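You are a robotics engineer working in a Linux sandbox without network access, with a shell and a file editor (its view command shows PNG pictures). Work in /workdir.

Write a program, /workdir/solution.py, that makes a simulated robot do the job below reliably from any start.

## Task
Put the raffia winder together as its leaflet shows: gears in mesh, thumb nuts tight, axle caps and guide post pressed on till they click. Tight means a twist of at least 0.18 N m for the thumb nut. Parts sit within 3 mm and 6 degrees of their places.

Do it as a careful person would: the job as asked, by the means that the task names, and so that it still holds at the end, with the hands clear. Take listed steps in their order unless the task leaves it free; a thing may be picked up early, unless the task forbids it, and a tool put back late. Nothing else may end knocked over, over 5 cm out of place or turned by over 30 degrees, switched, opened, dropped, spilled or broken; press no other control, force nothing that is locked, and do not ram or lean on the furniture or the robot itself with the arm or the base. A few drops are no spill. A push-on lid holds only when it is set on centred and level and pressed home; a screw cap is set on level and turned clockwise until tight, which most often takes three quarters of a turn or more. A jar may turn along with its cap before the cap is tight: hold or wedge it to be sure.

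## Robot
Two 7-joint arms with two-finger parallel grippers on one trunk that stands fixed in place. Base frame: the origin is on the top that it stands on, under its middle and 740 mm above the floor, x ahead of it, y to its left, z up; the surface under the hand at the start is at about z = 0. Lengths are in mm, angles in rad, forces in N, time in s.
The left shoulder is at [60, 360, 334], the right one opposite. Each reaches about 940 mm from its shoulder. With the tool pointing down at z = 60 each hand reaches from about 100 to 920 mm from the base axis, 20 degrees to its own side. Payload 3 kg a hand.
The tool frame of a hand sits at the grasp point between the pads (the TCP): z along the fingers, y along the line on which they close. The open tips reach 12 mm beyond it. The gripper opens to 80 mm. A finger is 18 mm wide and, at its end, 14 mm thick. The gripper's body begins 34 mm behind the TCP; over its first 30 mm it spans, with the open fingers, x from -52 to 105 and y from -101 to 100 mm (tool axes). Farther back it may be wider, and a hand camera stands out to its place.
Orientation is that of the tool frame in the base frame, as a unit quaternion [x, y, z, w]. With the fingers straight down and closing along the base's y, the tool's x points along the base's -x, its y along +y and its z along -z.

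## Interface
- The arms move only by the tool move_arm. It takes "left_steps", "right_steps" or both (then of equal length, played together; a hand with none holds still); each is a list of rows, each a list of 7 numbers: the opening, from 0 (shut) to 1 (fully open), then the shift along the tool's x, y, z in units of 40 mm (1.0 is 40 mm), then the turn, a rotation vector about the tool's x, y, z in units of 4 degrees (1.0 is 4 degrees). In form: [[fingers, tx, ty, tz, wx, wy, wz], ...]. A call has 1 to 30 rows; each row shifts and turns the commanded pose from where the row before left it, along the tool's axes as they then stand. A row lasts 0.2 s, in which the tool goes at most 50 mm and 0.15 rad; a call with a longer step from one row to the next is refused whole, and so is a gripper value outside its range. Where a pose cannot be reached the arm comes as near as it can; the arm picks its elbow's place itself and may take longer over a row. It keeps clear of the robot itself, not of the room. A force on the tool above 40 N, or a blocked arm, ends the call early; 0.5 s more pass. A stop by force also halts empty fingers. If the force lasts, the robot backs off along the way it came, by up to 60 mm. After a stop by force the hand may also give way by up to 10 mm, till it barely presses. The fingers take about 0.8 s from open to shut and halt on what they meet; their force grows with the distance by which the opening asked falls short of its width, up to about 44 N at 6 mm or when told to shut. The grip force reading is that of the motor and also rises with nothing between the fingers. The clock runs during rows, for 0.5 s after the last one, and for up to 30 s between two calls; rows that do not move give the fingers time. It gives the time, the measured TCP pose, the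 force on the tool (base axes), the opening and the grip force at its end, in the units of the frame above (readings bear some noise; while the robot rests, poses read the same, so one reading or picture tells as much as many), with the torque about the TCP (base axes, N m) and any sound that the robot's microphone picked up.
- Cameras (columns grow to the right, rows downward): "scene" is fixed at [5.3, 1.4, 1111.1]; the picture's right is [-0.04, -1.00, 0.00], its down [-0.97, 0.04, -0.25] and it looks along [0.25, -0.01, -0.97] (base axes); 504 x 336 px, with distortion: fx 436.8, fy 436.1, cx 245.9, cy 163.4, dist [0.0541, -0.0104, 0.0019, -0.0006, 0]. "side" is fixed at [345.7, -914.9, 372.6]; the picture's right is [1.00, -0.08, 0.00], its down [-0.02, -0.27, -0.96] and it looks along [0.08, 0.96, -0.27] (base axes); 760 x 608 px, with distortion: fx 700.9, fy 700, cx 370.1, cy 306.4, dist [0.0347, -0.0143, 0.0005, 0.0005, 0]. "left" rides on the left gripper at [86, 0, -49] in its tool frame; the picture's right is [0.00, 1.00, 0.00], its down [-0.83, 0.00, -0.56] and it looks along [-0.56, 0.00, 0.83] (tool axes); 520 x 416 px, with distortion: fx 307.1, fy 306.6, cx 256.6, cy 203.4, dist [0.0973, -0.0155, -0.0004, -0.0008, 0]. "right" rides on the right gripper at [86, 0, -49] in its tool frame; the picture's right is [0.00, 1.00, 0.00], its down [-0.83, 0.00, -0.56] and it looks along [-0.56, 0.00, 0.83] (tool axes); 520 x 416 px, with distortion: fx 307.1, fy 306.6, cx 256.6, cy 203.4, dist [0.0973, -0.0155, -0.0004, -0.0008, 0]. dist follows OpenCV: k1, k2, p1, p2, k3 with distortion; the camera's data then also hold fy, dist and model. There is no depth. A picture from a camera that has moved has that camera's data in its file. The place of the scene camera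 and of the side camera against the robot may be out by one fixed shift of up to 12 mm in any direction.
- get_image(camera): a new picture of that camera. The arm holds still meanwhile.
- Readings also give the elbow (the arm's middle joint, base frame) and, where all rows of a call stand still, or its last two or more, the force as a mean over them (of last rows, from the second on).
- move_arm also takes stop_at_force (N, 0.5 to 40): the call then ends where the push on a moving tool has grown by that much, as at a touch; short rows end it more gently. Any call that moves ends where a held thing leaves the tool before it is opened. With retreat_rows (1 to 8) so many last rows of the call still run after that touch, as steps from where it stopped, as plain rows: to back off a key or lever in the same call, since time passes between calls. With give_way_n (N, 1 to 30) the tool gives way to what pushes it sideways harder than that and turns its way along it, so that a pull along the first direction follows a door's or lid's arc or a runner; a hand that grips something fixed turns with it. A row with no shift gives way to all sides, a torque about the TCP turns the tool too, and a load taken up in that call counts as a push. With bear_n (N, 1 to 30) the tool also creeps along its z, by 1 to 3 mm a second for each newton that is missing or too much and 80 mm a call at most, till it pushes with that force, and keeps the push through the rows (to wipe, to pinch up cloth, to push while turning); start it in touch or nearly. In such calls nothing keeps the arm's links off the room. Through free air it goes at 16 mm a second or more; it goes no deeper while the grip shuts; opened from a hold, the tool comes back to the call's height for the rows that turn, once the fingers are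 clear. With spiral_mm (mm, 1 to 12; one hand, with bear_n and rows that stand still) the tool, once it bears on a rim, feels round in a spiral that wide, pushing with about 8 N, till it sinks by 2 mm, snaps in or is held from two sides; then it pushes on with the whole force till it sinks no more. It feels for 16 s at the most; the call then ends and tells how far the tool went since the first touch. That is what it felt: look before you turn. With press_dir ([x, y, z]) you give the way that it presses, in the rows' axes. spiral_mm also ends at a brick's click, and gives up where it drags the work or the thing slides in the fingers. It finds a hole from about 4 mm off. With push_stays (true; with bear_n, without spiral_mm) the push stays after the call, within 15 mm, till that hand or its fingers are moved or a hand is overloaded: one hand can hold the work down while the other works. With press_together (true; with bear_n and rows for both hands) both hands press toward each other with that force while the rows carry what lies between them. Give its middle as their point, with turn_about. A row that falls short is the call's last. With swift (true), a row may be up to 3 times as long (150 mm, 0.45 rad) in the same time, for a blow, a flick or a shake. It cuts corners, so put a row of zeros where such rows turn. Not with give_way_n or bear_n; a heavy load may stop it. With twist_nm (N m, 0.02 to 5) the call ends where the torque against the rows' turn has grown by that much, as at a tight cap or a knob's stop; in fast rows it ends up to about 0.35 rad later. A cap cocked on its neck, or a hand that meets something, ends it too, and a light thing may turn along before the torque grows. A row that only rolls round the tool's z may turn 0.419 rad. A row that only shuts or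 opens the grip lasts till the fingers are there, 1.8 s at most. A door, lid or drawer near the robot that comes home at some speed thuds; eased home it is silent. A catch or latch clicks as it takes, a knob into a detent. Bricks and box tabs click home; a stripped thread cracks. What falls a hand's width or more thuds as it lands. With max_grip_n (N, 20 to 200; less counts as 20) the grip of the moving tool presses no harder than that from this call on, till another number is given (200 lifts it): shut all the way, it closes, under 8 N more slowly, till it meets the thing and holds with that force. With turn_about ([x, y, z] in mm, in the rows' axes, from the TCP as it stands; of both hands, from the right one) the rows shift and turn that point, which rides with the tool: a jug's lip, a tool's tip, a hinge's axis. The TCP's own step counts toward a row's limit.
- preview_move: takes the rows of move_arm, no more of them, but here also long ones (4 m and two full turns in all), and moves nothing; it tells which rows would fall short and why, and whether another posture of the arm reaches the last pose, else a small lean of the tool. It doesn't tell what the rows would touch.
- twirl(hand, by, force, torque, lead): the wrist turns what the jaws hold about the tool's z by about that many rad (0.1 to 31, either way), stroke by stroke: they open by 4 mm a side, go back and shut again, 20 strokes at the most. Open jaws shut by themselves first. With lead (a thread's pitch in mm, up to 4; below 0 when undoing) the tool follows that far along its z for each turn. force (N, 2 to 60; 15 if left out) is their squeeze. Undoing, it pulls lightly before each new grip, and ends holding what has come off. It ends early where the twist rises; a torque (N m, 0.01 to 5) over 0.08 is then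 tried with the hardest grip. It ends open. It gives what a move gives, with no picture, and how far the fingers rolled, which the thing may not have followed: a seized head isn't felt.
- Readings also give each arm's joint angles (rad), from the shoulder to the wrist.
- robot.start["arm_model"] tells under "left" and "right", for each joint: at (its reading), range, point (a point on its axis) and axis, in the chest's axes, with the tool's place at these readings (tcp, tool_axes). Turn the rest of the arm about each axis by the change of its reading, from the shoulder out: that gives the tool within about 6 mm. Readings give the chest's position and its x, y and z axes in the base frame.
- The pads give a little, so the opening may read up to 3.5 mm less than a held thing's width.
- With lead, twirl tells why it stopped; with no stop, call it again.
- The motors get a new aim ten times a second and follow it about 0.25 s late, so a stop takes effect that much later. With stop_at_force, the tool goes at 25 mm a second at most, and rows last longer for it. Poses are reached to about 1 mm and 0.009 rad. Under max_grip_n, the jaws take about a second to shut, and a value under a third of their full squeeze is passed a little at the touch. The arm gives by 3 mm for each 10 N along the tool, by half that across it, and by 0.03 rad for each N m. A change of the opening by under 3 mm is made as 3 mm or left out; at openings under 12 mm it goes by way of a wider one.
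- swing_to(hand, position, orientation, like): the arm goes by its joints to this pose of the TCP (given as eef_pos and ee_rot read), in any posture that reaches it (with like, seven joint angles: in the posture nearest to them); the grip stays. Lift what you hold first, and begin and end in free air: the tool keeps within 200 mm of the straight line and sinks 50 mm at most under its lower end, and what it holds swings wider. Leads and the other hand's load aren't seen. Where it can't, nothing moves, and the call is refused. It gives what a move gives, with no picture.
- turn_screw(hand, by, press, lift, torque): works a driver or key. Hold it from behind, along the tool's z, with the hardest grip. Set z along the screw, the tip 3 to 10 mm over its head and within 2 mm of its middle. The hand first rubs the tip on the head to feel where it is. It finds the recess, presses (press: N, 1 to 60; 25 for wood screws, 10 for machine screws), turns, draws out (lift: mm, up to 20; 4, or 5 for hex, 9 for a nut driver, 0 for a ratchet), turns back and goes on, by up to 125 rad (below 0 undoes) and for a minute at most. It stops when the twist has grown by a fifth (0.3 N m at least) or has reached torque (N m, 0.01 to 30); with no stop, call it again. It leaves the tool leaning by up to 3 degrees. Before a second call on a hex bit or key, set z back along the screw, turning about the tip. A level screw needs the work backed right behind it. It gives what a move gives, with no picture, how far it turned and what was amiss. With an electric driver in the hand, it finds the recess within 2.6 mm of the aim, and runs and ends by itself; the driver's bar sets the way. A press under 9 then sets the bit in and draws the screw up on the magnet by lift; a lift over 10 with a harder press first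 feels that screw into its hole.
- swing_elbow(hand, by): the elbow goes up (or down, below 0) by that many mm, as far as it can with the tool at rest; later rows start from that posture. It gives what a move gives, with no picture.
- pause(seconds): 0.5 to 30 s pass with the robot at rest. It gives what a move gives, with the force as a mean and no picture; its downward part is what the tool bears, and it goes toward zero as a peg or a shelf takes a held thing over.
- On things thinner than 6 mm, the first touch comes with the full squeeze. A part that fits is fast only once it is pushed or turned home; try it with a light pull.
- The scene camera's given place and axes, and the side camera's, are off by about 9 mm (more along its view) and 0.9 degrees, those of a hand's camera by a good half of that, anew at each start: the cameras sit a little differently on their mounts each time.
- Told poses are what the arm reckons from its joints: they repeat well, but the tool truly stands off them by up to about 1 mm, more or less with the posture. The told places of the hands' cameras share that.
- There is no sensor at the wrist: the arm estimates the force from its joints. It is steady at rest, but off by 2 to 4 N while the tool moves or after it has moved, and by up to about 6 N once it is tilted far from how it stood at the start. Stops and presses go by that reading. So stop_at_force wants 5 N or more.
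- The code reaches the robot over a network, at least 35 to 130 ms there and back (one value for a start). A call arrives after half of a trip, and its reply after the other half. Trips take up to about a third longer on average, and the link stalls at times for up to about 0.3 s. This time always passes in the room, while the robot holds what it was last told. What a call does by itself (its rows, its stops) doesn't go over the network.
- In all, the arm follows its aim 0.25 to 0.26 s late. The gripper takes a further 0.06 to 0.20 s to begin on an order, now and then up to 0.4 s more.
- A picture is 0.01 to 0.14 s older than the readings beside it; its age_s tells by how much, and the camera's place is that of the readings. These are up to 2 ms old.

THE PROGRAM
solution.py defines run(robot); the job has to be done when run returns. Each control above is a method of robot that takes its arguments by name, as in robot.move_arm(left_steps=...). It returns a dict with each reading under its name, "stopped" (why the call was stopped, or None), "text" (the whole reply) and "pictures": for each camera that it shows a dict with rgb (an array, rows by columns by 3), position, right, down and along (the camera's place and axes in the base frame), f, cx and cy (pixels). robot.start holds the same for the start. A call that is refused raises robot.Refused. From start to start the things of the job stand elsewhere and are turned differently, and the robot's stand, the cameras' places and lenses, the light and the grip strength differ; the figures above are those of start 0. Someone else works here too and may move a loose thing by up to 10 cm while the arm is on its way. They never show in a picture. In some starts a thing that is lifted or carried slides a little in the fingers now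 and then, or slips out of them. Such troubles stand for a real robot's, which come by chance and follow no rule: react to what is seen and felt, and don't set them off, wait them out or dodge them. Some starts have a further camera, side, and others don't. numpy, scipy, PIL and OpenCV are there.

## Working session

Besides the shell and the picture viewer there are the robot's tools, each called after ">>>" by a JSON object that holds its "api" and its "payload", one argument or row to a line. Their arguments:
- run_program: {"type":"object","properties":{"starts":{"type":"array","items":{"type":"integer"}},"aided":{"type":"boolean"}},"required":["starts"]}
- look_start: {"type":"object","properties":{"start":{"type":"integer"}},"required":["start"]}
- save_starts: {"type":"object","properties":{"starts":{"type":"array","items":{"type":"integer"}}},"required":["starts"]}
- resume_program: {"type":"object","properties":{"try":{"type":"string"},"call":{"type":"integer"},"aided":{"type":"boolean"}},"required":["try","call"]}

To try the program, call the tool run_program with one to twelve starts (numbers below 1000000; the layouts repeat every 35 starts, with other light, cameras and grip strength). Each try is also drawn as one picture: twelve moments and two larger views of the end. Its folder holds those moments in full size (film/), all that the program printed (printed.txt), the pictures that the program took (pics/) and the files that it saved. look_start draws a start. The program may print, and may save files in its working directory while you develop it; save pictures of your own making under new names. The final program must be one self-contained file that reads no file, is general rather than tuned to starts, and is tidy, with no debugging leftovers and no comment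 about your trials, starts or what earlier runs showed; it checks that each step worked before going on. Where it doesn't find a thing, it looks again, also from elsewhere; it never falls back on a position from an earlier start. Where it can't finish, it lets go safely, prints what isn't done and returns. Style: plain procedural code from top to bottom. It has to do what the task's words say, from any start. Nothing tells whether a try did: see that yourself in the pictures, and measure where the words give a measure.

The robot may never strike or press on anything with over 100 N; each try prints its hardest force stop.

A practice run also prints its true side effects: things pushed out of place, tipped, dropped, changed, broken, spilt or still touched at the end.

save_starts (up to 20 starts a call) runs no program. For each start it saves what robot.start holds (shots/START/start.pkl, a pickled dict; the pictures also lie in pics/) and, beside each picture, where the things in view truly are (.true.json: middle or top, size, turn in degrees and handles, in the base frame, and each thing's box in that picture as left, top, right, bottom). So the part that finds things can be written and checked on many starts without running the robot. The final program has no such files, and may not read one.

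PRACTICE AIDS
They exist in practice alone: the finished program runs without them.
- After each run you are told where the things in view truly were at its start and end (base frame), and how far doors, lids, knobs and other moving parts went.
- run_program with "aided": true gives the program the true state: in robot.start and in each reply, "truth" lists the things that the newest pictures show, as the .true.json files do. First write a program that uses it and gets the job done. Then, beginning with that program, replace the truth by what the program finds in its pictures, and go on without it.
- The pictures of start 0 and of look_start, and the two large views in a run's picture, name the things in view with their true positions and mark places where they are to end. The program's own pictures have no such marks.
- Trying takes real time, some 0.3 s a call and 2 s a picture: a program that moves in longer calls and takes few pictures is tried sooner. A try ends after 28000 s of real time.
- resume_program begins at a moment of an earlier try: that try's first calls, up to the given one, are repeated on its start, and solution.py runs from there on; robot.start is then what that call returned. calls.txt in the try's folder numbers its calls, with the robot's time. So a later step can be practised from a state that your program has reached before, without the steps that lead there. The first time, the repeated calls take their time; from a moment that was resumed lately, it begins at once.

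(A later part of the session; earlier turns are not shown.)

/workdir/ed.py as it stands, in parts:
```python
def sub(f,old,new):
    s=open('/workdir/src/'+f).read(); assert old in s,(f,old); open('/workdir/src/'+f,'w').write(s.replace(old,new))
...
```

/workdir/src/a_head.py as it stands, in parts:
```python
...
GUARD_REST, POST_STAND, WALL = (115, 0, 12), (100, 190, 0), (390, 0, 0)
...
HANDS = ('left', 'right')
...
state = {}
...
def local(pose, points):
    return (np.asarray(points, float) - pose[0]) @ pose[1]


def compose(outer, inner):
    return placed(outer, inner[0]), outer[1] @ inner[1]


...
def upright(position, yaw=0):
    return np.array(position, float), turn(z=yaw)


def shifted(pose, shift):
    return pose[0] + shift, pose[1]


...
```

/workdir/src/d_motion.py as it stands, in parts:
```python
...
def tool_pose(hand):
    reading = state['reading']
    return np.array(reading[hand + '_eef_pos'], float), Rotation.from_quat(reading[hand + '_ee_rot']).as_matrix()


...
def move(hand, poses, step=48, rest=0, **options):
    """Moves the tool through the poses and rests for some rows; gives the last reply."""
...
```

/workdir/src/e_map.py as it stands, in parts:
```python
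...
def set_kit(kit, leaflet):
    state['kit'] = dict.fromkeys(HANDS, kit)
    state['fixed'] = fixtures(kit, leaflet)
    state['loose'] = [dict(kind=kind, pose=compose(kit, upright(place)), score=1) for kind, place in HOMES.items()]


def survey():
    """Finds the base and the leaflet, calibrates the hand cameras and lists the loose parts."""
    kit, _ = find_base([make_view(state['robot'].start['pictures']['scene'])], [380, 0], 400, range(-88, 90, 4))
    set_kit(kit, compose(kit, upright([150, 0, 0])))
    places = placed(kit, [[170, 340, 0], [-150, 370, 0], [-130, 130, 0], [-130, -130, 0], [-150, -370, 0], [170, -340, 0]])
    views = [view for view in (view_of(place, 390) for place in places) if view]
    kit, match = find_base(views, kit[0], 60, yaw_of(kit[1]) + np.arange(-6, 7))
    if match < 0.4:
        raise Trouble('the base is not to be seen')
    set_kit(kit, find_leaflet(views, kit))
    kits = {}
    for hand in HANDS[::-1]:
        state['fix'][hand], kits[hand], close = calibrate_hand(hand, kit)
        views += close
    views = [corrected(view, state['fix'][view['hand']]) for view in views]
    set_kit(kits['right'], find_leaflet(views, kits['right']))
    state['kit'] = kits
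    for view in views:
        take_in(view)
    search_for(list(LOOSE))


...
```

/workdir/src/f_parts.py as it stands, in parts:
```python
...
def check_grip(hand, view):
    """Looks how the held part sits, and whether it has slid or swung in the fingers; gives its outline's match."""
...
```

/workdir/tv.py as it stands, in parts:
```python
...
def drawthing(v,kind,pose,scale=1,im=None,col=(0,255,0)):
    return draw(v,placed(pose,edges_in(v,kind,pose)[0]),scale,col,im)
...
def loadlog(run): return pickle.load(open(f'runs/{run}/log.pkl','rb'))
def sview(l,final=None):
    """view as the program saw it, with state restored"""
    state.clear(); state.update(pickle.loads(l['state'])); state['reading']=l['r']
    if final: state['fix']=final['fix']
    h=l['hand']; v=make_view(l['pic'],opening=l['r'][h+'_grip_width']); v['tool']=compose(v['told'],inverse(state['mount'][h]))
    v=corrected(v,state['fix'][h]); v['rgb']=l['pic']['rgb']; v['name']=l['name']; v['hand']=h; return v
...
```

```bash
cd /workdir; export OMP_NUM_THREADS=1 OPENBLAS_NUM_THREADS=1 PYTHONPATH=.:$PYTHONPATH; cat > t.py <<'E'
from ed import *
sub('e_map.py','''    set_kit(kit, compose(kit, upright([150, 0, 0])))
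''','''    set_kit(kit, compose(kit, upright([150, 0, 0])))
    for hand in HANDS:
        if local(kit, tool_pose(hand)[0])[0] > WALL[0] - 110:
            move(hand, [shifted(tool_pose(hand), -80 * kit[1][:, 0])])
''')
E
python t.py; for s in 0 1 5 8; do echo "#### $s"; sh pr.sh 035_start$s 110 | sed -n '/===== 1 /,$p' | grep -v 'on pin\|confirm True\|search \[\|found \[\|caught False\|ELBOW\|PREVIEW\|stuck F\|find post . .* 0\.[0-3]\| FORCE *$' | cut -d' ' -f2- | sed 's/ ro0 score 1//' | head -50; done
cat > t.py <<'E'
from tv import *
ims=[]
for run,n in (('035_start6',125),('035_start4',144),('033_start3',552)):
    l=[l for l in loadlog(run) if int(l['name'].split()[0])==n][0]
    v=sview(l);h=l['hand'];m=check_grip(h,v)
    im=drawthing(v,'post',compose(v['tool'],state['load'][h]['grip']),2)
    ims.append(im[200:832,240:800])
cv2.imwrite('v/a.png',np.hstack(ims)[...,::-1])
E
python t.py
```

```text
#### 0
===== 1 post t 173.1
pick post [483.8 256.3 0.3] l438 y-1 t0 True w 20.2 
DROP post [483.9 256.7 170.7] kit [99.8 190.2 170.7] 9
find post 3 [107.7 142.6 9.5] [41.9 -20.5 2.8] 0.79 87 
pick post [447.7 230.1 7.6] l470 y-6 t12 False LEAN 87 w 28.1 
pick post [447.8 229.9 7.3] l491 y-6 t0 False LEAN 87 w 34.2 
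pick post [449.7 228.3 7.9] r721 y104 t25 False LEAN 86 w 34.2 
pick post [448.5 232. 7.8] l472 y-7 t0 False LEAN 86 w 28.1 
pick post [449.9 229.9 7.4] r723 y-76 t0 False LEAN 86 w 34.2 
pick post [449.1 229.7 8.4] r724 y-75 t-15 False LEAN 87 w 34.2 
pick reel [487. 344.4 0.7] l427 y2 t0 ro0 score 0.78 True w 26.2 
grip 0.67 moved [-0.5 0. 0.1] [0. -0.1 0. ] 
set down True [480.2 380.2 102.6] l421 y-3 t0 ro-0
pick post [449. 229.5 7.4] r723 y105 t35 False LEAN 87 w 34.2 
pick post [452.6 233.6 7.7] r718 y-76 t0 False LEAN 87 w 28.1 
shove True post
find post 3 [110.5 149.9 9.2] [43.9 -15.7 2.9] 0.81 86 
pick post [453.1 229.2 7.9] r732 y110 t25 False LEAN 84 w 34.0 
pick post [449.2 232. 7.2] l501 y-2 t0 True LEAN 83 w 20.4 
set down True [386.7 527.9 130.8] l367 y18 t1 ro2
find post 3 [-27.6 433.6 9.2] [33.6 32.4 2.4] 0.9 87 
pick post [325.8 468.1 7.2] l365 y-163 t-28 True LEAN 86 w 20.9 
grip 0.91 moved [7.9 -0. 15.3] [0. 10.3 0. ] 
over l383 y47 t59 ro0 seat [384.5 163.5 4.3] shift [-0.7 1.2 0.3]
l [391.1 164.9 97.7] F [3.1 -1.6 5.5] Mz 0.01 w 20.9 | | went: [-2.3, -0.9, -4.6]
l [392.3 167.7 90.9] F [-1.2 -0.9 0.8] Mz -0.16 w 20.9 | SANK | went: [2.0, 2.0, -6.0]
lowered True 1.4 off [-0.2 1.3]
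confirm False seat yaw -162.3
find post 3 [13.1 108.1 28. ] [-44.1 -15.3 3.1] 0.55 86 
shove True post
find post 3 [73.2 122.5 16.4] [-40.8 -18.3 13.7] 0.96 73 
pick post [499.1 204.8 3.4] l446 y46 t0 False LEAN 72 w 27.9 
pick post [498.7 204.9 4.1] l430 y47 t0 True LEAN 73 w 14.5 
set down True [382.9 506.8 138.2] l355 y-144 t-19 ro-2
find post 3 [-6.8 431.8 11. ] [22.2 40.8 5.3] 0.76 83 
pick post [357.7 458.9 7.7] l377 y-145 t-28 True LEAN 86 w 20.7 
grip 0.66 moved [-3.1 -0.1 4.8] [-0. -0.2 -0. ] 
over l384 y48 t58 ro1 seat [384.4 163.3 4.3] shift [-0.8 1. 0.3]
l [394.1 164.2 102.9] F [0.6 1.2 6.9] Mz 0.04 w 20.7 | | went: [0.1, -1.5, -1.3]
l [392. 165. 101.3] F [-4.2 -3.2 7.9] Mz 0.06 w 20.9 | | went: [-1.1, 0.8, -1.5]
lowered False 32.2 off [-0.8 0.6]
grip 0.92 moved [12.2 0. 12.2] [-0. 10.1 -0. ] 
over l385 y47 t58 ro1 seat [384.3 163.5 4.4] shift [-0.9 1.1 0.4]
l [392.6 167.3 94.1] F [-2.3 -4.3 4.7] Mz -0.13 w 20.9 | | went: [-1.7, 1.0, -6.9]
lowered True 3.9 off [-0.9 0.2]
confirm False seat yaw -163.3
find post 3 [35.7 101.9 26.8] [-45.5 -10.3 3.2] 0.68 86 
pick post [468.4 175. 23. ] r652 y-42 t25 True LEAN 85 w 14.5 
set down True [558.9 -247.4 131.5] r511 y-41 t24 ro-1
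find post 3 [156.6 -302.5 11.7] [-40.6 22.4 6.2] 0.64 82 
#### 1
===== 1 post t 149.8
pick post [436. 54.1 0.3] r559 y-18 t0 True w 21.6 
DROP post [368.1 -6.5 170. ] kit [33. 128.7 170. ] -17
find post 3 [60.9 81.6 19.5] [-29.7 -31.1 18.3] 0.78 67 
shove True post
find post 3 [60.4 77.8 20.4] [-39.4 -15.5 19.9] 0.72 65 
pick post [434.1 -41.6 2. ] r468 y-20 t25 True LEAN 65 w 14.9 
set down True [377.1 340.8 131.9] r769 y-66 t0 ro2
find post 3 [27.2 477. 9.4] [-46.7 0.7 2.5] 0.89 87 
pick post [409.5 341. 7.8] r771 y-66 t-15 True LEAN 86 w 14.9 
set down True [364.4 375.6 136.9] r796 y7 t-21 ro0
find post 3 [23.7 496.6 11.9] [-12.3 -44.7 6.2] 0.63 82 
pick post [374.2 409.5 4.7] r743 y7 t-28 False LEAN 81 w 34.1 
pick post [373.8 410. 5.9] l294 y-98 t53 False LEAN 81 w 34.1 
pick post [369.4 414.3 3.6] r749 y6 t-15 True LEAN 80 w 20.4 
grip 0.16 moved [0. 0. 0.] [0. 0. 0.] 
over r429 y-14 t65 ro-1 seat [336.3 -37.2 3.8] shift [1.2 0. -0.2]
r [340. -32.8 93.1] F [0.9 1.8 1.8] Mz -0.18 w 20.6 | | went: [-1.1, 0.7, -4.1]
lowered True 5.2 off [-1.5 1.1]
r [340.7 -32. 71.3] F [1.6 3.4 -5.1] Mz -0.01 w 0.0 | the held thing left the tool; the commanded pose i
find post 3 [-164.6 15.8 11.6] [46.2 -3.5 5.9] 0.67 83 
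pick core [155.4 -144.2 0.3] l512 y-11 t0 ro0 score 0.7 True w 34.8 
grip 0.67 moved [-0.2 0. 0.2] [0. -0.1 0. ] 
set down True [240.4 -20.1 96.6] l421 y35 t1 ro-0
pick post [124.2 -112.4 6.8] l487 y-105 t-15 True LEAN 84 w 14.6 
set down True [345.6 335.3 133.7] l287 y-160 t-19 ro2
find post 3 [26.5 476.4 9. ] [45.1 12.3 1.8] 1.03 88 
pick post [312.5 328.2 7.4] l338 y-163 t-28 True LEAN 88 w 20.6 
grip 0.94 moved [-0.9 -0. -3.9] [-0. -2.1 -0.1] 
over l484 y67 t59 ro0 seat [334.6 -36.4 4.1] shift [-0.6 0.8 0.1]
l [342.5 -35. 82.6] F [-0.2 -2.7 -1. ] Mz -0.15 w 20.6 | SANK | went: [0.3, 0.8, -13.5] heard: snap
lowered True -0.9 off [1.6 -0.7]
end t 773.1 cpu 330
#### 5
===== 1 post t 143.2
pick post [485.8 155.6 0.4] l472 y11 t0 True w 21.7 
DROP post [460.7 126.2 169.6] kit [75.7 160.7 169.6] 12
l [460.6 126.4 169.2] F [1. -1.2 0.7] Mz -0.14 w 35.7 | | heard: thud
find post 3 [120. 153.4 9.8] [44.8 -13.1 2.9] 0.7 86 
pick post [456.5 132.9 8.9] l517 y12 t12 True LEAN 87 w 14.7 
set down True [473.2 300.2 149.4] l418 y8 t24 ro-0
pick post [411.4 302.4 7.2] l443 y-172 t-28 True LEAN 87 w 20.6 
grip 0.93 moved [6.5 0. 5.8] [-0.1 4.6 -0.1] 
over l442 y58 t58 ro1 seat [385.8 63.8 4. ] shift [1. 0.5 0. ]
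l [393.6 63.5 93.3] F [-1.8 2.7 9.2] Mz 0.29 w 20.6 | | went: [-0.3, -2.2, -3.4]
l [396.2 62.3 88. ] F [-1.9 2.1 6. ] Mz 0.4 w 20.6 | | went: [3.3, -1.4, -4.2]
lowered True 4.7 off [3.2 -4.7]
confirm False seat yaw -164.7
find post 3 [11.8 98.6 28.2] [-45.6 -10.2 1.2] 0.53 89 
shove True post
find post 3 [45.4 101.5 29.9] [-44.9 -9.9 8.4] 0.62 80 
pick post [474. 76.4 21.3] l486 y49 t0 True LEAN 80 w 14.7 
set down True [422.1 288.7 150. ] l369 y-139 t-19 ro-1
find post 3 [51.7 330.4 10.6] [40.4 23.1 4.3] 0.72 85 
pick post [397.1 275.7 6. ] l412 y-144 t-28 True LEAN 85 w 20.6 
grip 0.94 moved [-8.4 -0. -10.5] [-0.1 -9.9 -0.1] 
over l445 y55 t57 ro1 seat [385.8 63.8 4. ] shift [1. 0.6 -0. ]
l [392.5 66.7 96. ] F [2.6 4.5 8. ] Mz 0.21 w 20.3 | | went: [-1.5, 1.3, -2.6]
l [391.4 68.8 90.4] F [-1.3 3.4 -0.7] Mz 0.45 w 0.0 | the held thing left the tool; the commanded pose i
find post 3 [-81. 129.4 12.3] [-24.8 38.9 7.8] 0.4 80 
pick post [324.2 59.7 5.2] l325 y-11 t0 True LEAN 80 w 20.3 
set down True [405.8 266.2 127.7] l358 y-120 t0 ro-0
find post 3 [-8.4 271.2 12.1] [31.2 34.3 6.1] 0.67 83 
pick post [344.4 203.1 4.6] l355 y-117 t-28 True LEAN 83 w 20.6 
grip 0.94 moved [-5.9 -0. -8.3] [-0. -8.2 -0.1] 
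over l445 y55 t56 ro0 seat [385.6 63.7 3.9] shift [0.9 0.5 -0.1]
l [392.2 64.4 94.2] F [0.9 1.3 8.6] Mz 0.04 w 18.9 | | went: [-1.7, -1.5, -2.9]
l [391.1 67.5 91.9] F [-1.1 2.6 -0.4] Mz 0.11 w 0.0 | the held thing left the tool; the commanded pose i
find post 3 [-75.1 139.9 19.3] [-44. 14. -7.6] 0.53 99 
pick post [354. 91.1 27. ] r526 y-81 t-28 ro-0 score 1 True LEAN 99 w 14.7 
set down True [474. 310. 138.4] r788 y2 t-20 ro-2
find post 3 [97.5 357.3 12.1] [-24.2 -39.5 6.4] 0.64 82 
pick post [508. 367.9 3.2] r765 y0 t-28 True LEAN 82 w 20.6 
grip 0.86 moved [-1.1 -0. -6.3] [-0. -6.8 -0. ] 
over r537 y52 t54 ro-1 seat [384.2 63.1 4. ] shift [-0.6 -0.1 -0. ]
r [378.6 74.7 88.2] F [-2.1 1. 10. ] Mz 0.17 w 20.6 | | went: [-3.4, 1.1, -3.7]
lowered True 6.9 off [-2.3 1.6]
r [380.2 81.7 75.3] F [-0.1 0. 4.2] Mz 0.18 w 0.0 | the force on the tool passed its limit at 40 N (the 
find post 3 [21.9 -29.5 30. ] [-7.3 45.8 5.6] 0.41 83 
shove True post
find post 3 [18.4 42.6 43.1] [-1.1 -44.1 -15.4] 0.45 109 
shove True post
find post 3 [16.8 40. 46.1] [0.2 -43.7 -16.6] 0.43 111 
shove True post
#### 8
===== 1 post t 129.1
pick post [485.1 154.9 0.4] l471 y11 t0 True w 21.9 
DROP post [404.6 76.8 168.9] kit [19.9 111.9 168.9] 11
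find post 3 [71.7 150.9 21.4] [45.6 5.7 -8.6] 0.59 101 
pick post [405.9 111.5 31.3] l453 y40 t35 True LEAN 101 w 14.7 
set down True [463.1 436.9 133.2] l410 y4 t24 ro-1
find post 3 [97.6 474.8 9.4] [45. 12.4 2.1] 0.88 87 
pick post [436.6 427.9 7.8] l467 y-176 t-28 True LEAN 86 w 20.7 
grip 0.93 moved [9.3 -0. 15.3] [-0. 10.3 -0.1] 
over l445 y57 t58 ro1 seat [384.2 63.2 4.1] shift [-0.4 -0.4 0.1]
l [392.5 64.3 98.3] F [-0.6 4.4 10.2] Mz 0.28 w 20.7 | | went: [-0.9, -2.0, -2.4]
l [397.3 60.3 41. ] F [1.2 -0.2 4.4] Mz 0.04 w 20.4 | | went: [5.8, -3.3, -56.7]
lowered True -47.3 off [5. 1.2]
confirm False seat yaw -166.6
find post 3 [35.4 95.4 30.3] [-44.4 -13.1 6.8] 0.59 82 
pick post [464.9 75.4 23.3] r570 y-32 t25 True LEAN 83 w 14.7 
set down True [446.5 285.8 130. ] r753 y166 t26 ro-1
find post 3 [77.2 333.8 12.4] [32.1 33.2 7.2] 0.74 81 
pick post [428.9 267.2 5.6] l431 y50 t53 False LEAN 82 w 33.9 
pick post [422.1 271.1 5.4] l429 y-130 t-28 True LEAN 82 w 19.2 
l [392.5 64.2 118. ] F [-0.1 2.7 1.6] Mz 0.15 w 0.0 | the held thing left the tool; the commanded pose i
find post 3 [-159.4 82.8 9.8] [37.8 -27.4 2.4] 0.71 87 
pick post [188.5 73.9 8.1] l338 y-153 t-15 ro-0 score 1 True LEAN 86 w 14.7 
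set down True [447.6 353.7 135.9] l388 y-150 t-21 ro1
find post 3 [77.2 391.6 10.2] [40.7 22.6 3.6] 0.82 86 
pick post [418.6 333.2 7.1] l435 y-153 t-28 True LEAN 86 w 20.4 
grip 0.93 moved [-2.1 -0. -6.5] [0. -5. 0.] 
over l444 y56 t58 ro-1 seat [384. 63.2 4. ] shift [-0.6 -0.4 0. ]
l [394.3 66.9 93.3] F [-1.9 3.6 7.9] Mz 0.23 w 20.4 | | went: [1.7, 2.1, -2.7]
l [397. 66. 89.1] F [2.4 4.5 6.7] Mz 0.15 w 20.4 | | went: [3.3, -0.3, -3.6] the left wrist leant on som
lowered True 6.4 off [5. 1.1]
l [399.3 63.9 88.2] F [0. 1.4 0.8] Mz 0.03 w 20.7 | FORCE | the left wrist leant on something, up to 11 
l [400.1 63.2 71.4] F [-2.2 3.2 -0.5] Mz 0.22 w 13.5 | the arm was blocked; the commanded pose is now th
l [385. 63.1 108.4] F [0.2 2.3 2. ] Mz 0.15 w 0.0 | the force on the tool passed its limit at 40 N (the 
end t 646.0 cpu 339
```

View /workdir/v/a.png

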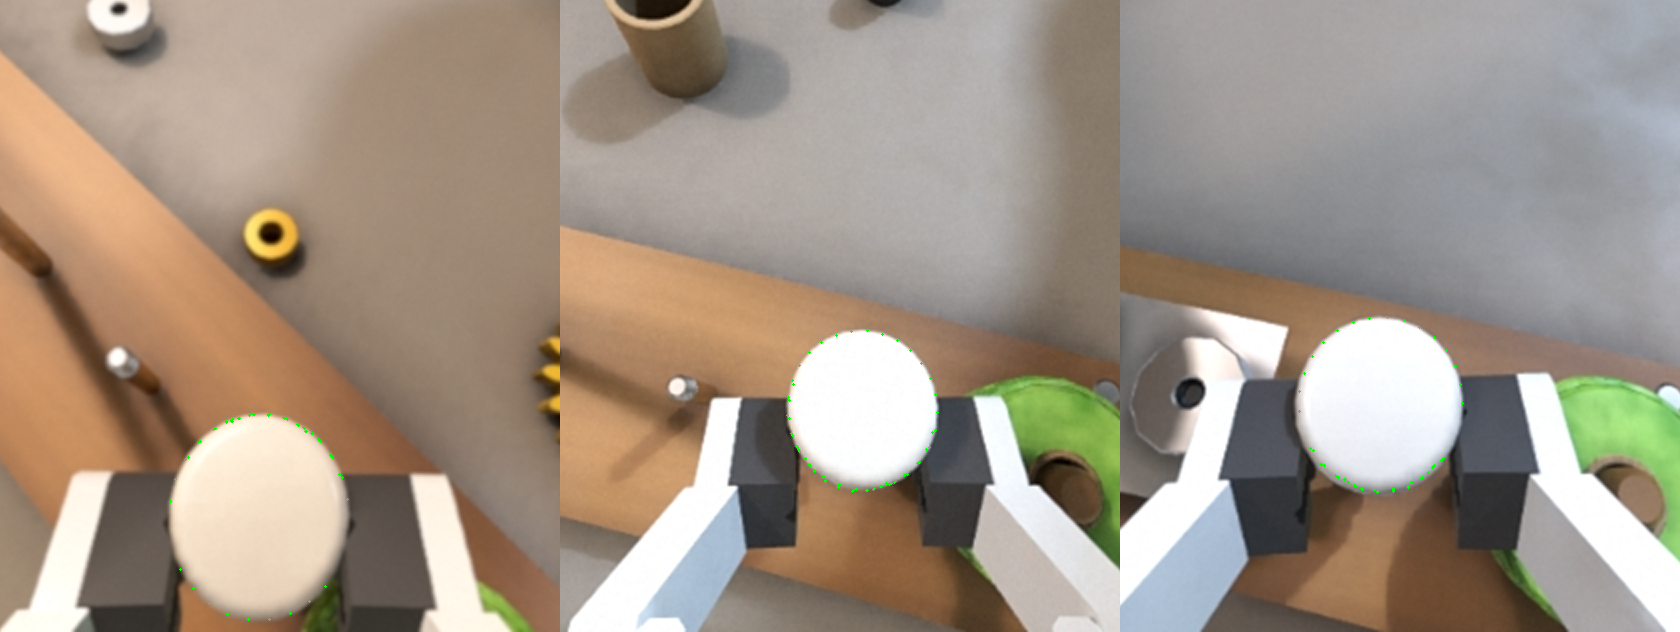

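```bash
cd /workdir; ls; wc -l src/*; cat mk.py
```

```text
__pycache__
ba0.py
ba1.py
cams.pkl
cams24.pkl
cmp.py
dev.py
ds.pkl
ds1.py
ds2.py
ds3.py
ds4.py
ds5.py
ds6.py
ds7.py
ds8.py
ds_39.pkl
ds_64.pkl
ed.py
evf.py
ex.py
ex2.py
extra.py
extra_drop.py
extra_lay.py
extra_long.py
extra_post.py
fing.pkl
fing.py
fing2.py
fix24.pkl
hard.py
kin.py
leaflets.pkl
lf.py
lib0.py
mech.py
mk.py
mk.sh
mont.py
obs.py
pd.py
pd2.py
pd3.py
pics
pr.sh
q.py
q2.py
reach.py
rs.py
runs
sh.py
shots
sim.py
solution.py
src
st.py
st0.py
st2.py
start0
t.py
t1.py
t2.py
tv.py
v
v1.py
v2.py
v3.py
v4.py
v5.py
vis0.py
vis1.py
  335 src/a_head.py
  251 src/b_vision.py
  243 src/c_detect.py
  298 src/d_motion.py
  146 src/e_map.py
  380 src/f_parts.py
  294 src/g_steps.py
 1947 total
# python mk.py [until] [run_dir step] ; extra.py is appended when present and EXTRA=1
import sys,os,base64,pickle
src=''.join(open('src/'+f).read() for f in sorted(os.listdir('src')) if f.endswith('.py'))
if sys.argv[1:2]==['final']: open('solution.py','w').write(src); sys.exit()
until=int(sys.argv[1]) if len(sys.argv)>1 else 99
res=''
if len(sys.argv)>3:
    b=open(f'runs/{sys.argv[2]}/state_{sys.argv[3]}.pkl','rb').read();res=base64.b64encode(b).decode();print('resume at call',pickle.loads(b)['n'])
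extra=open('extra.py').read() if os.environ.get('EXTRA') else ''
open('solution.py','w').write(src+extra+open('dev.py').read()+f'\nUNTIL={until}\nRESUME={res!r}\n'+("DEV['verbose']=1\n" if os.environ.get('V') else ''))
```

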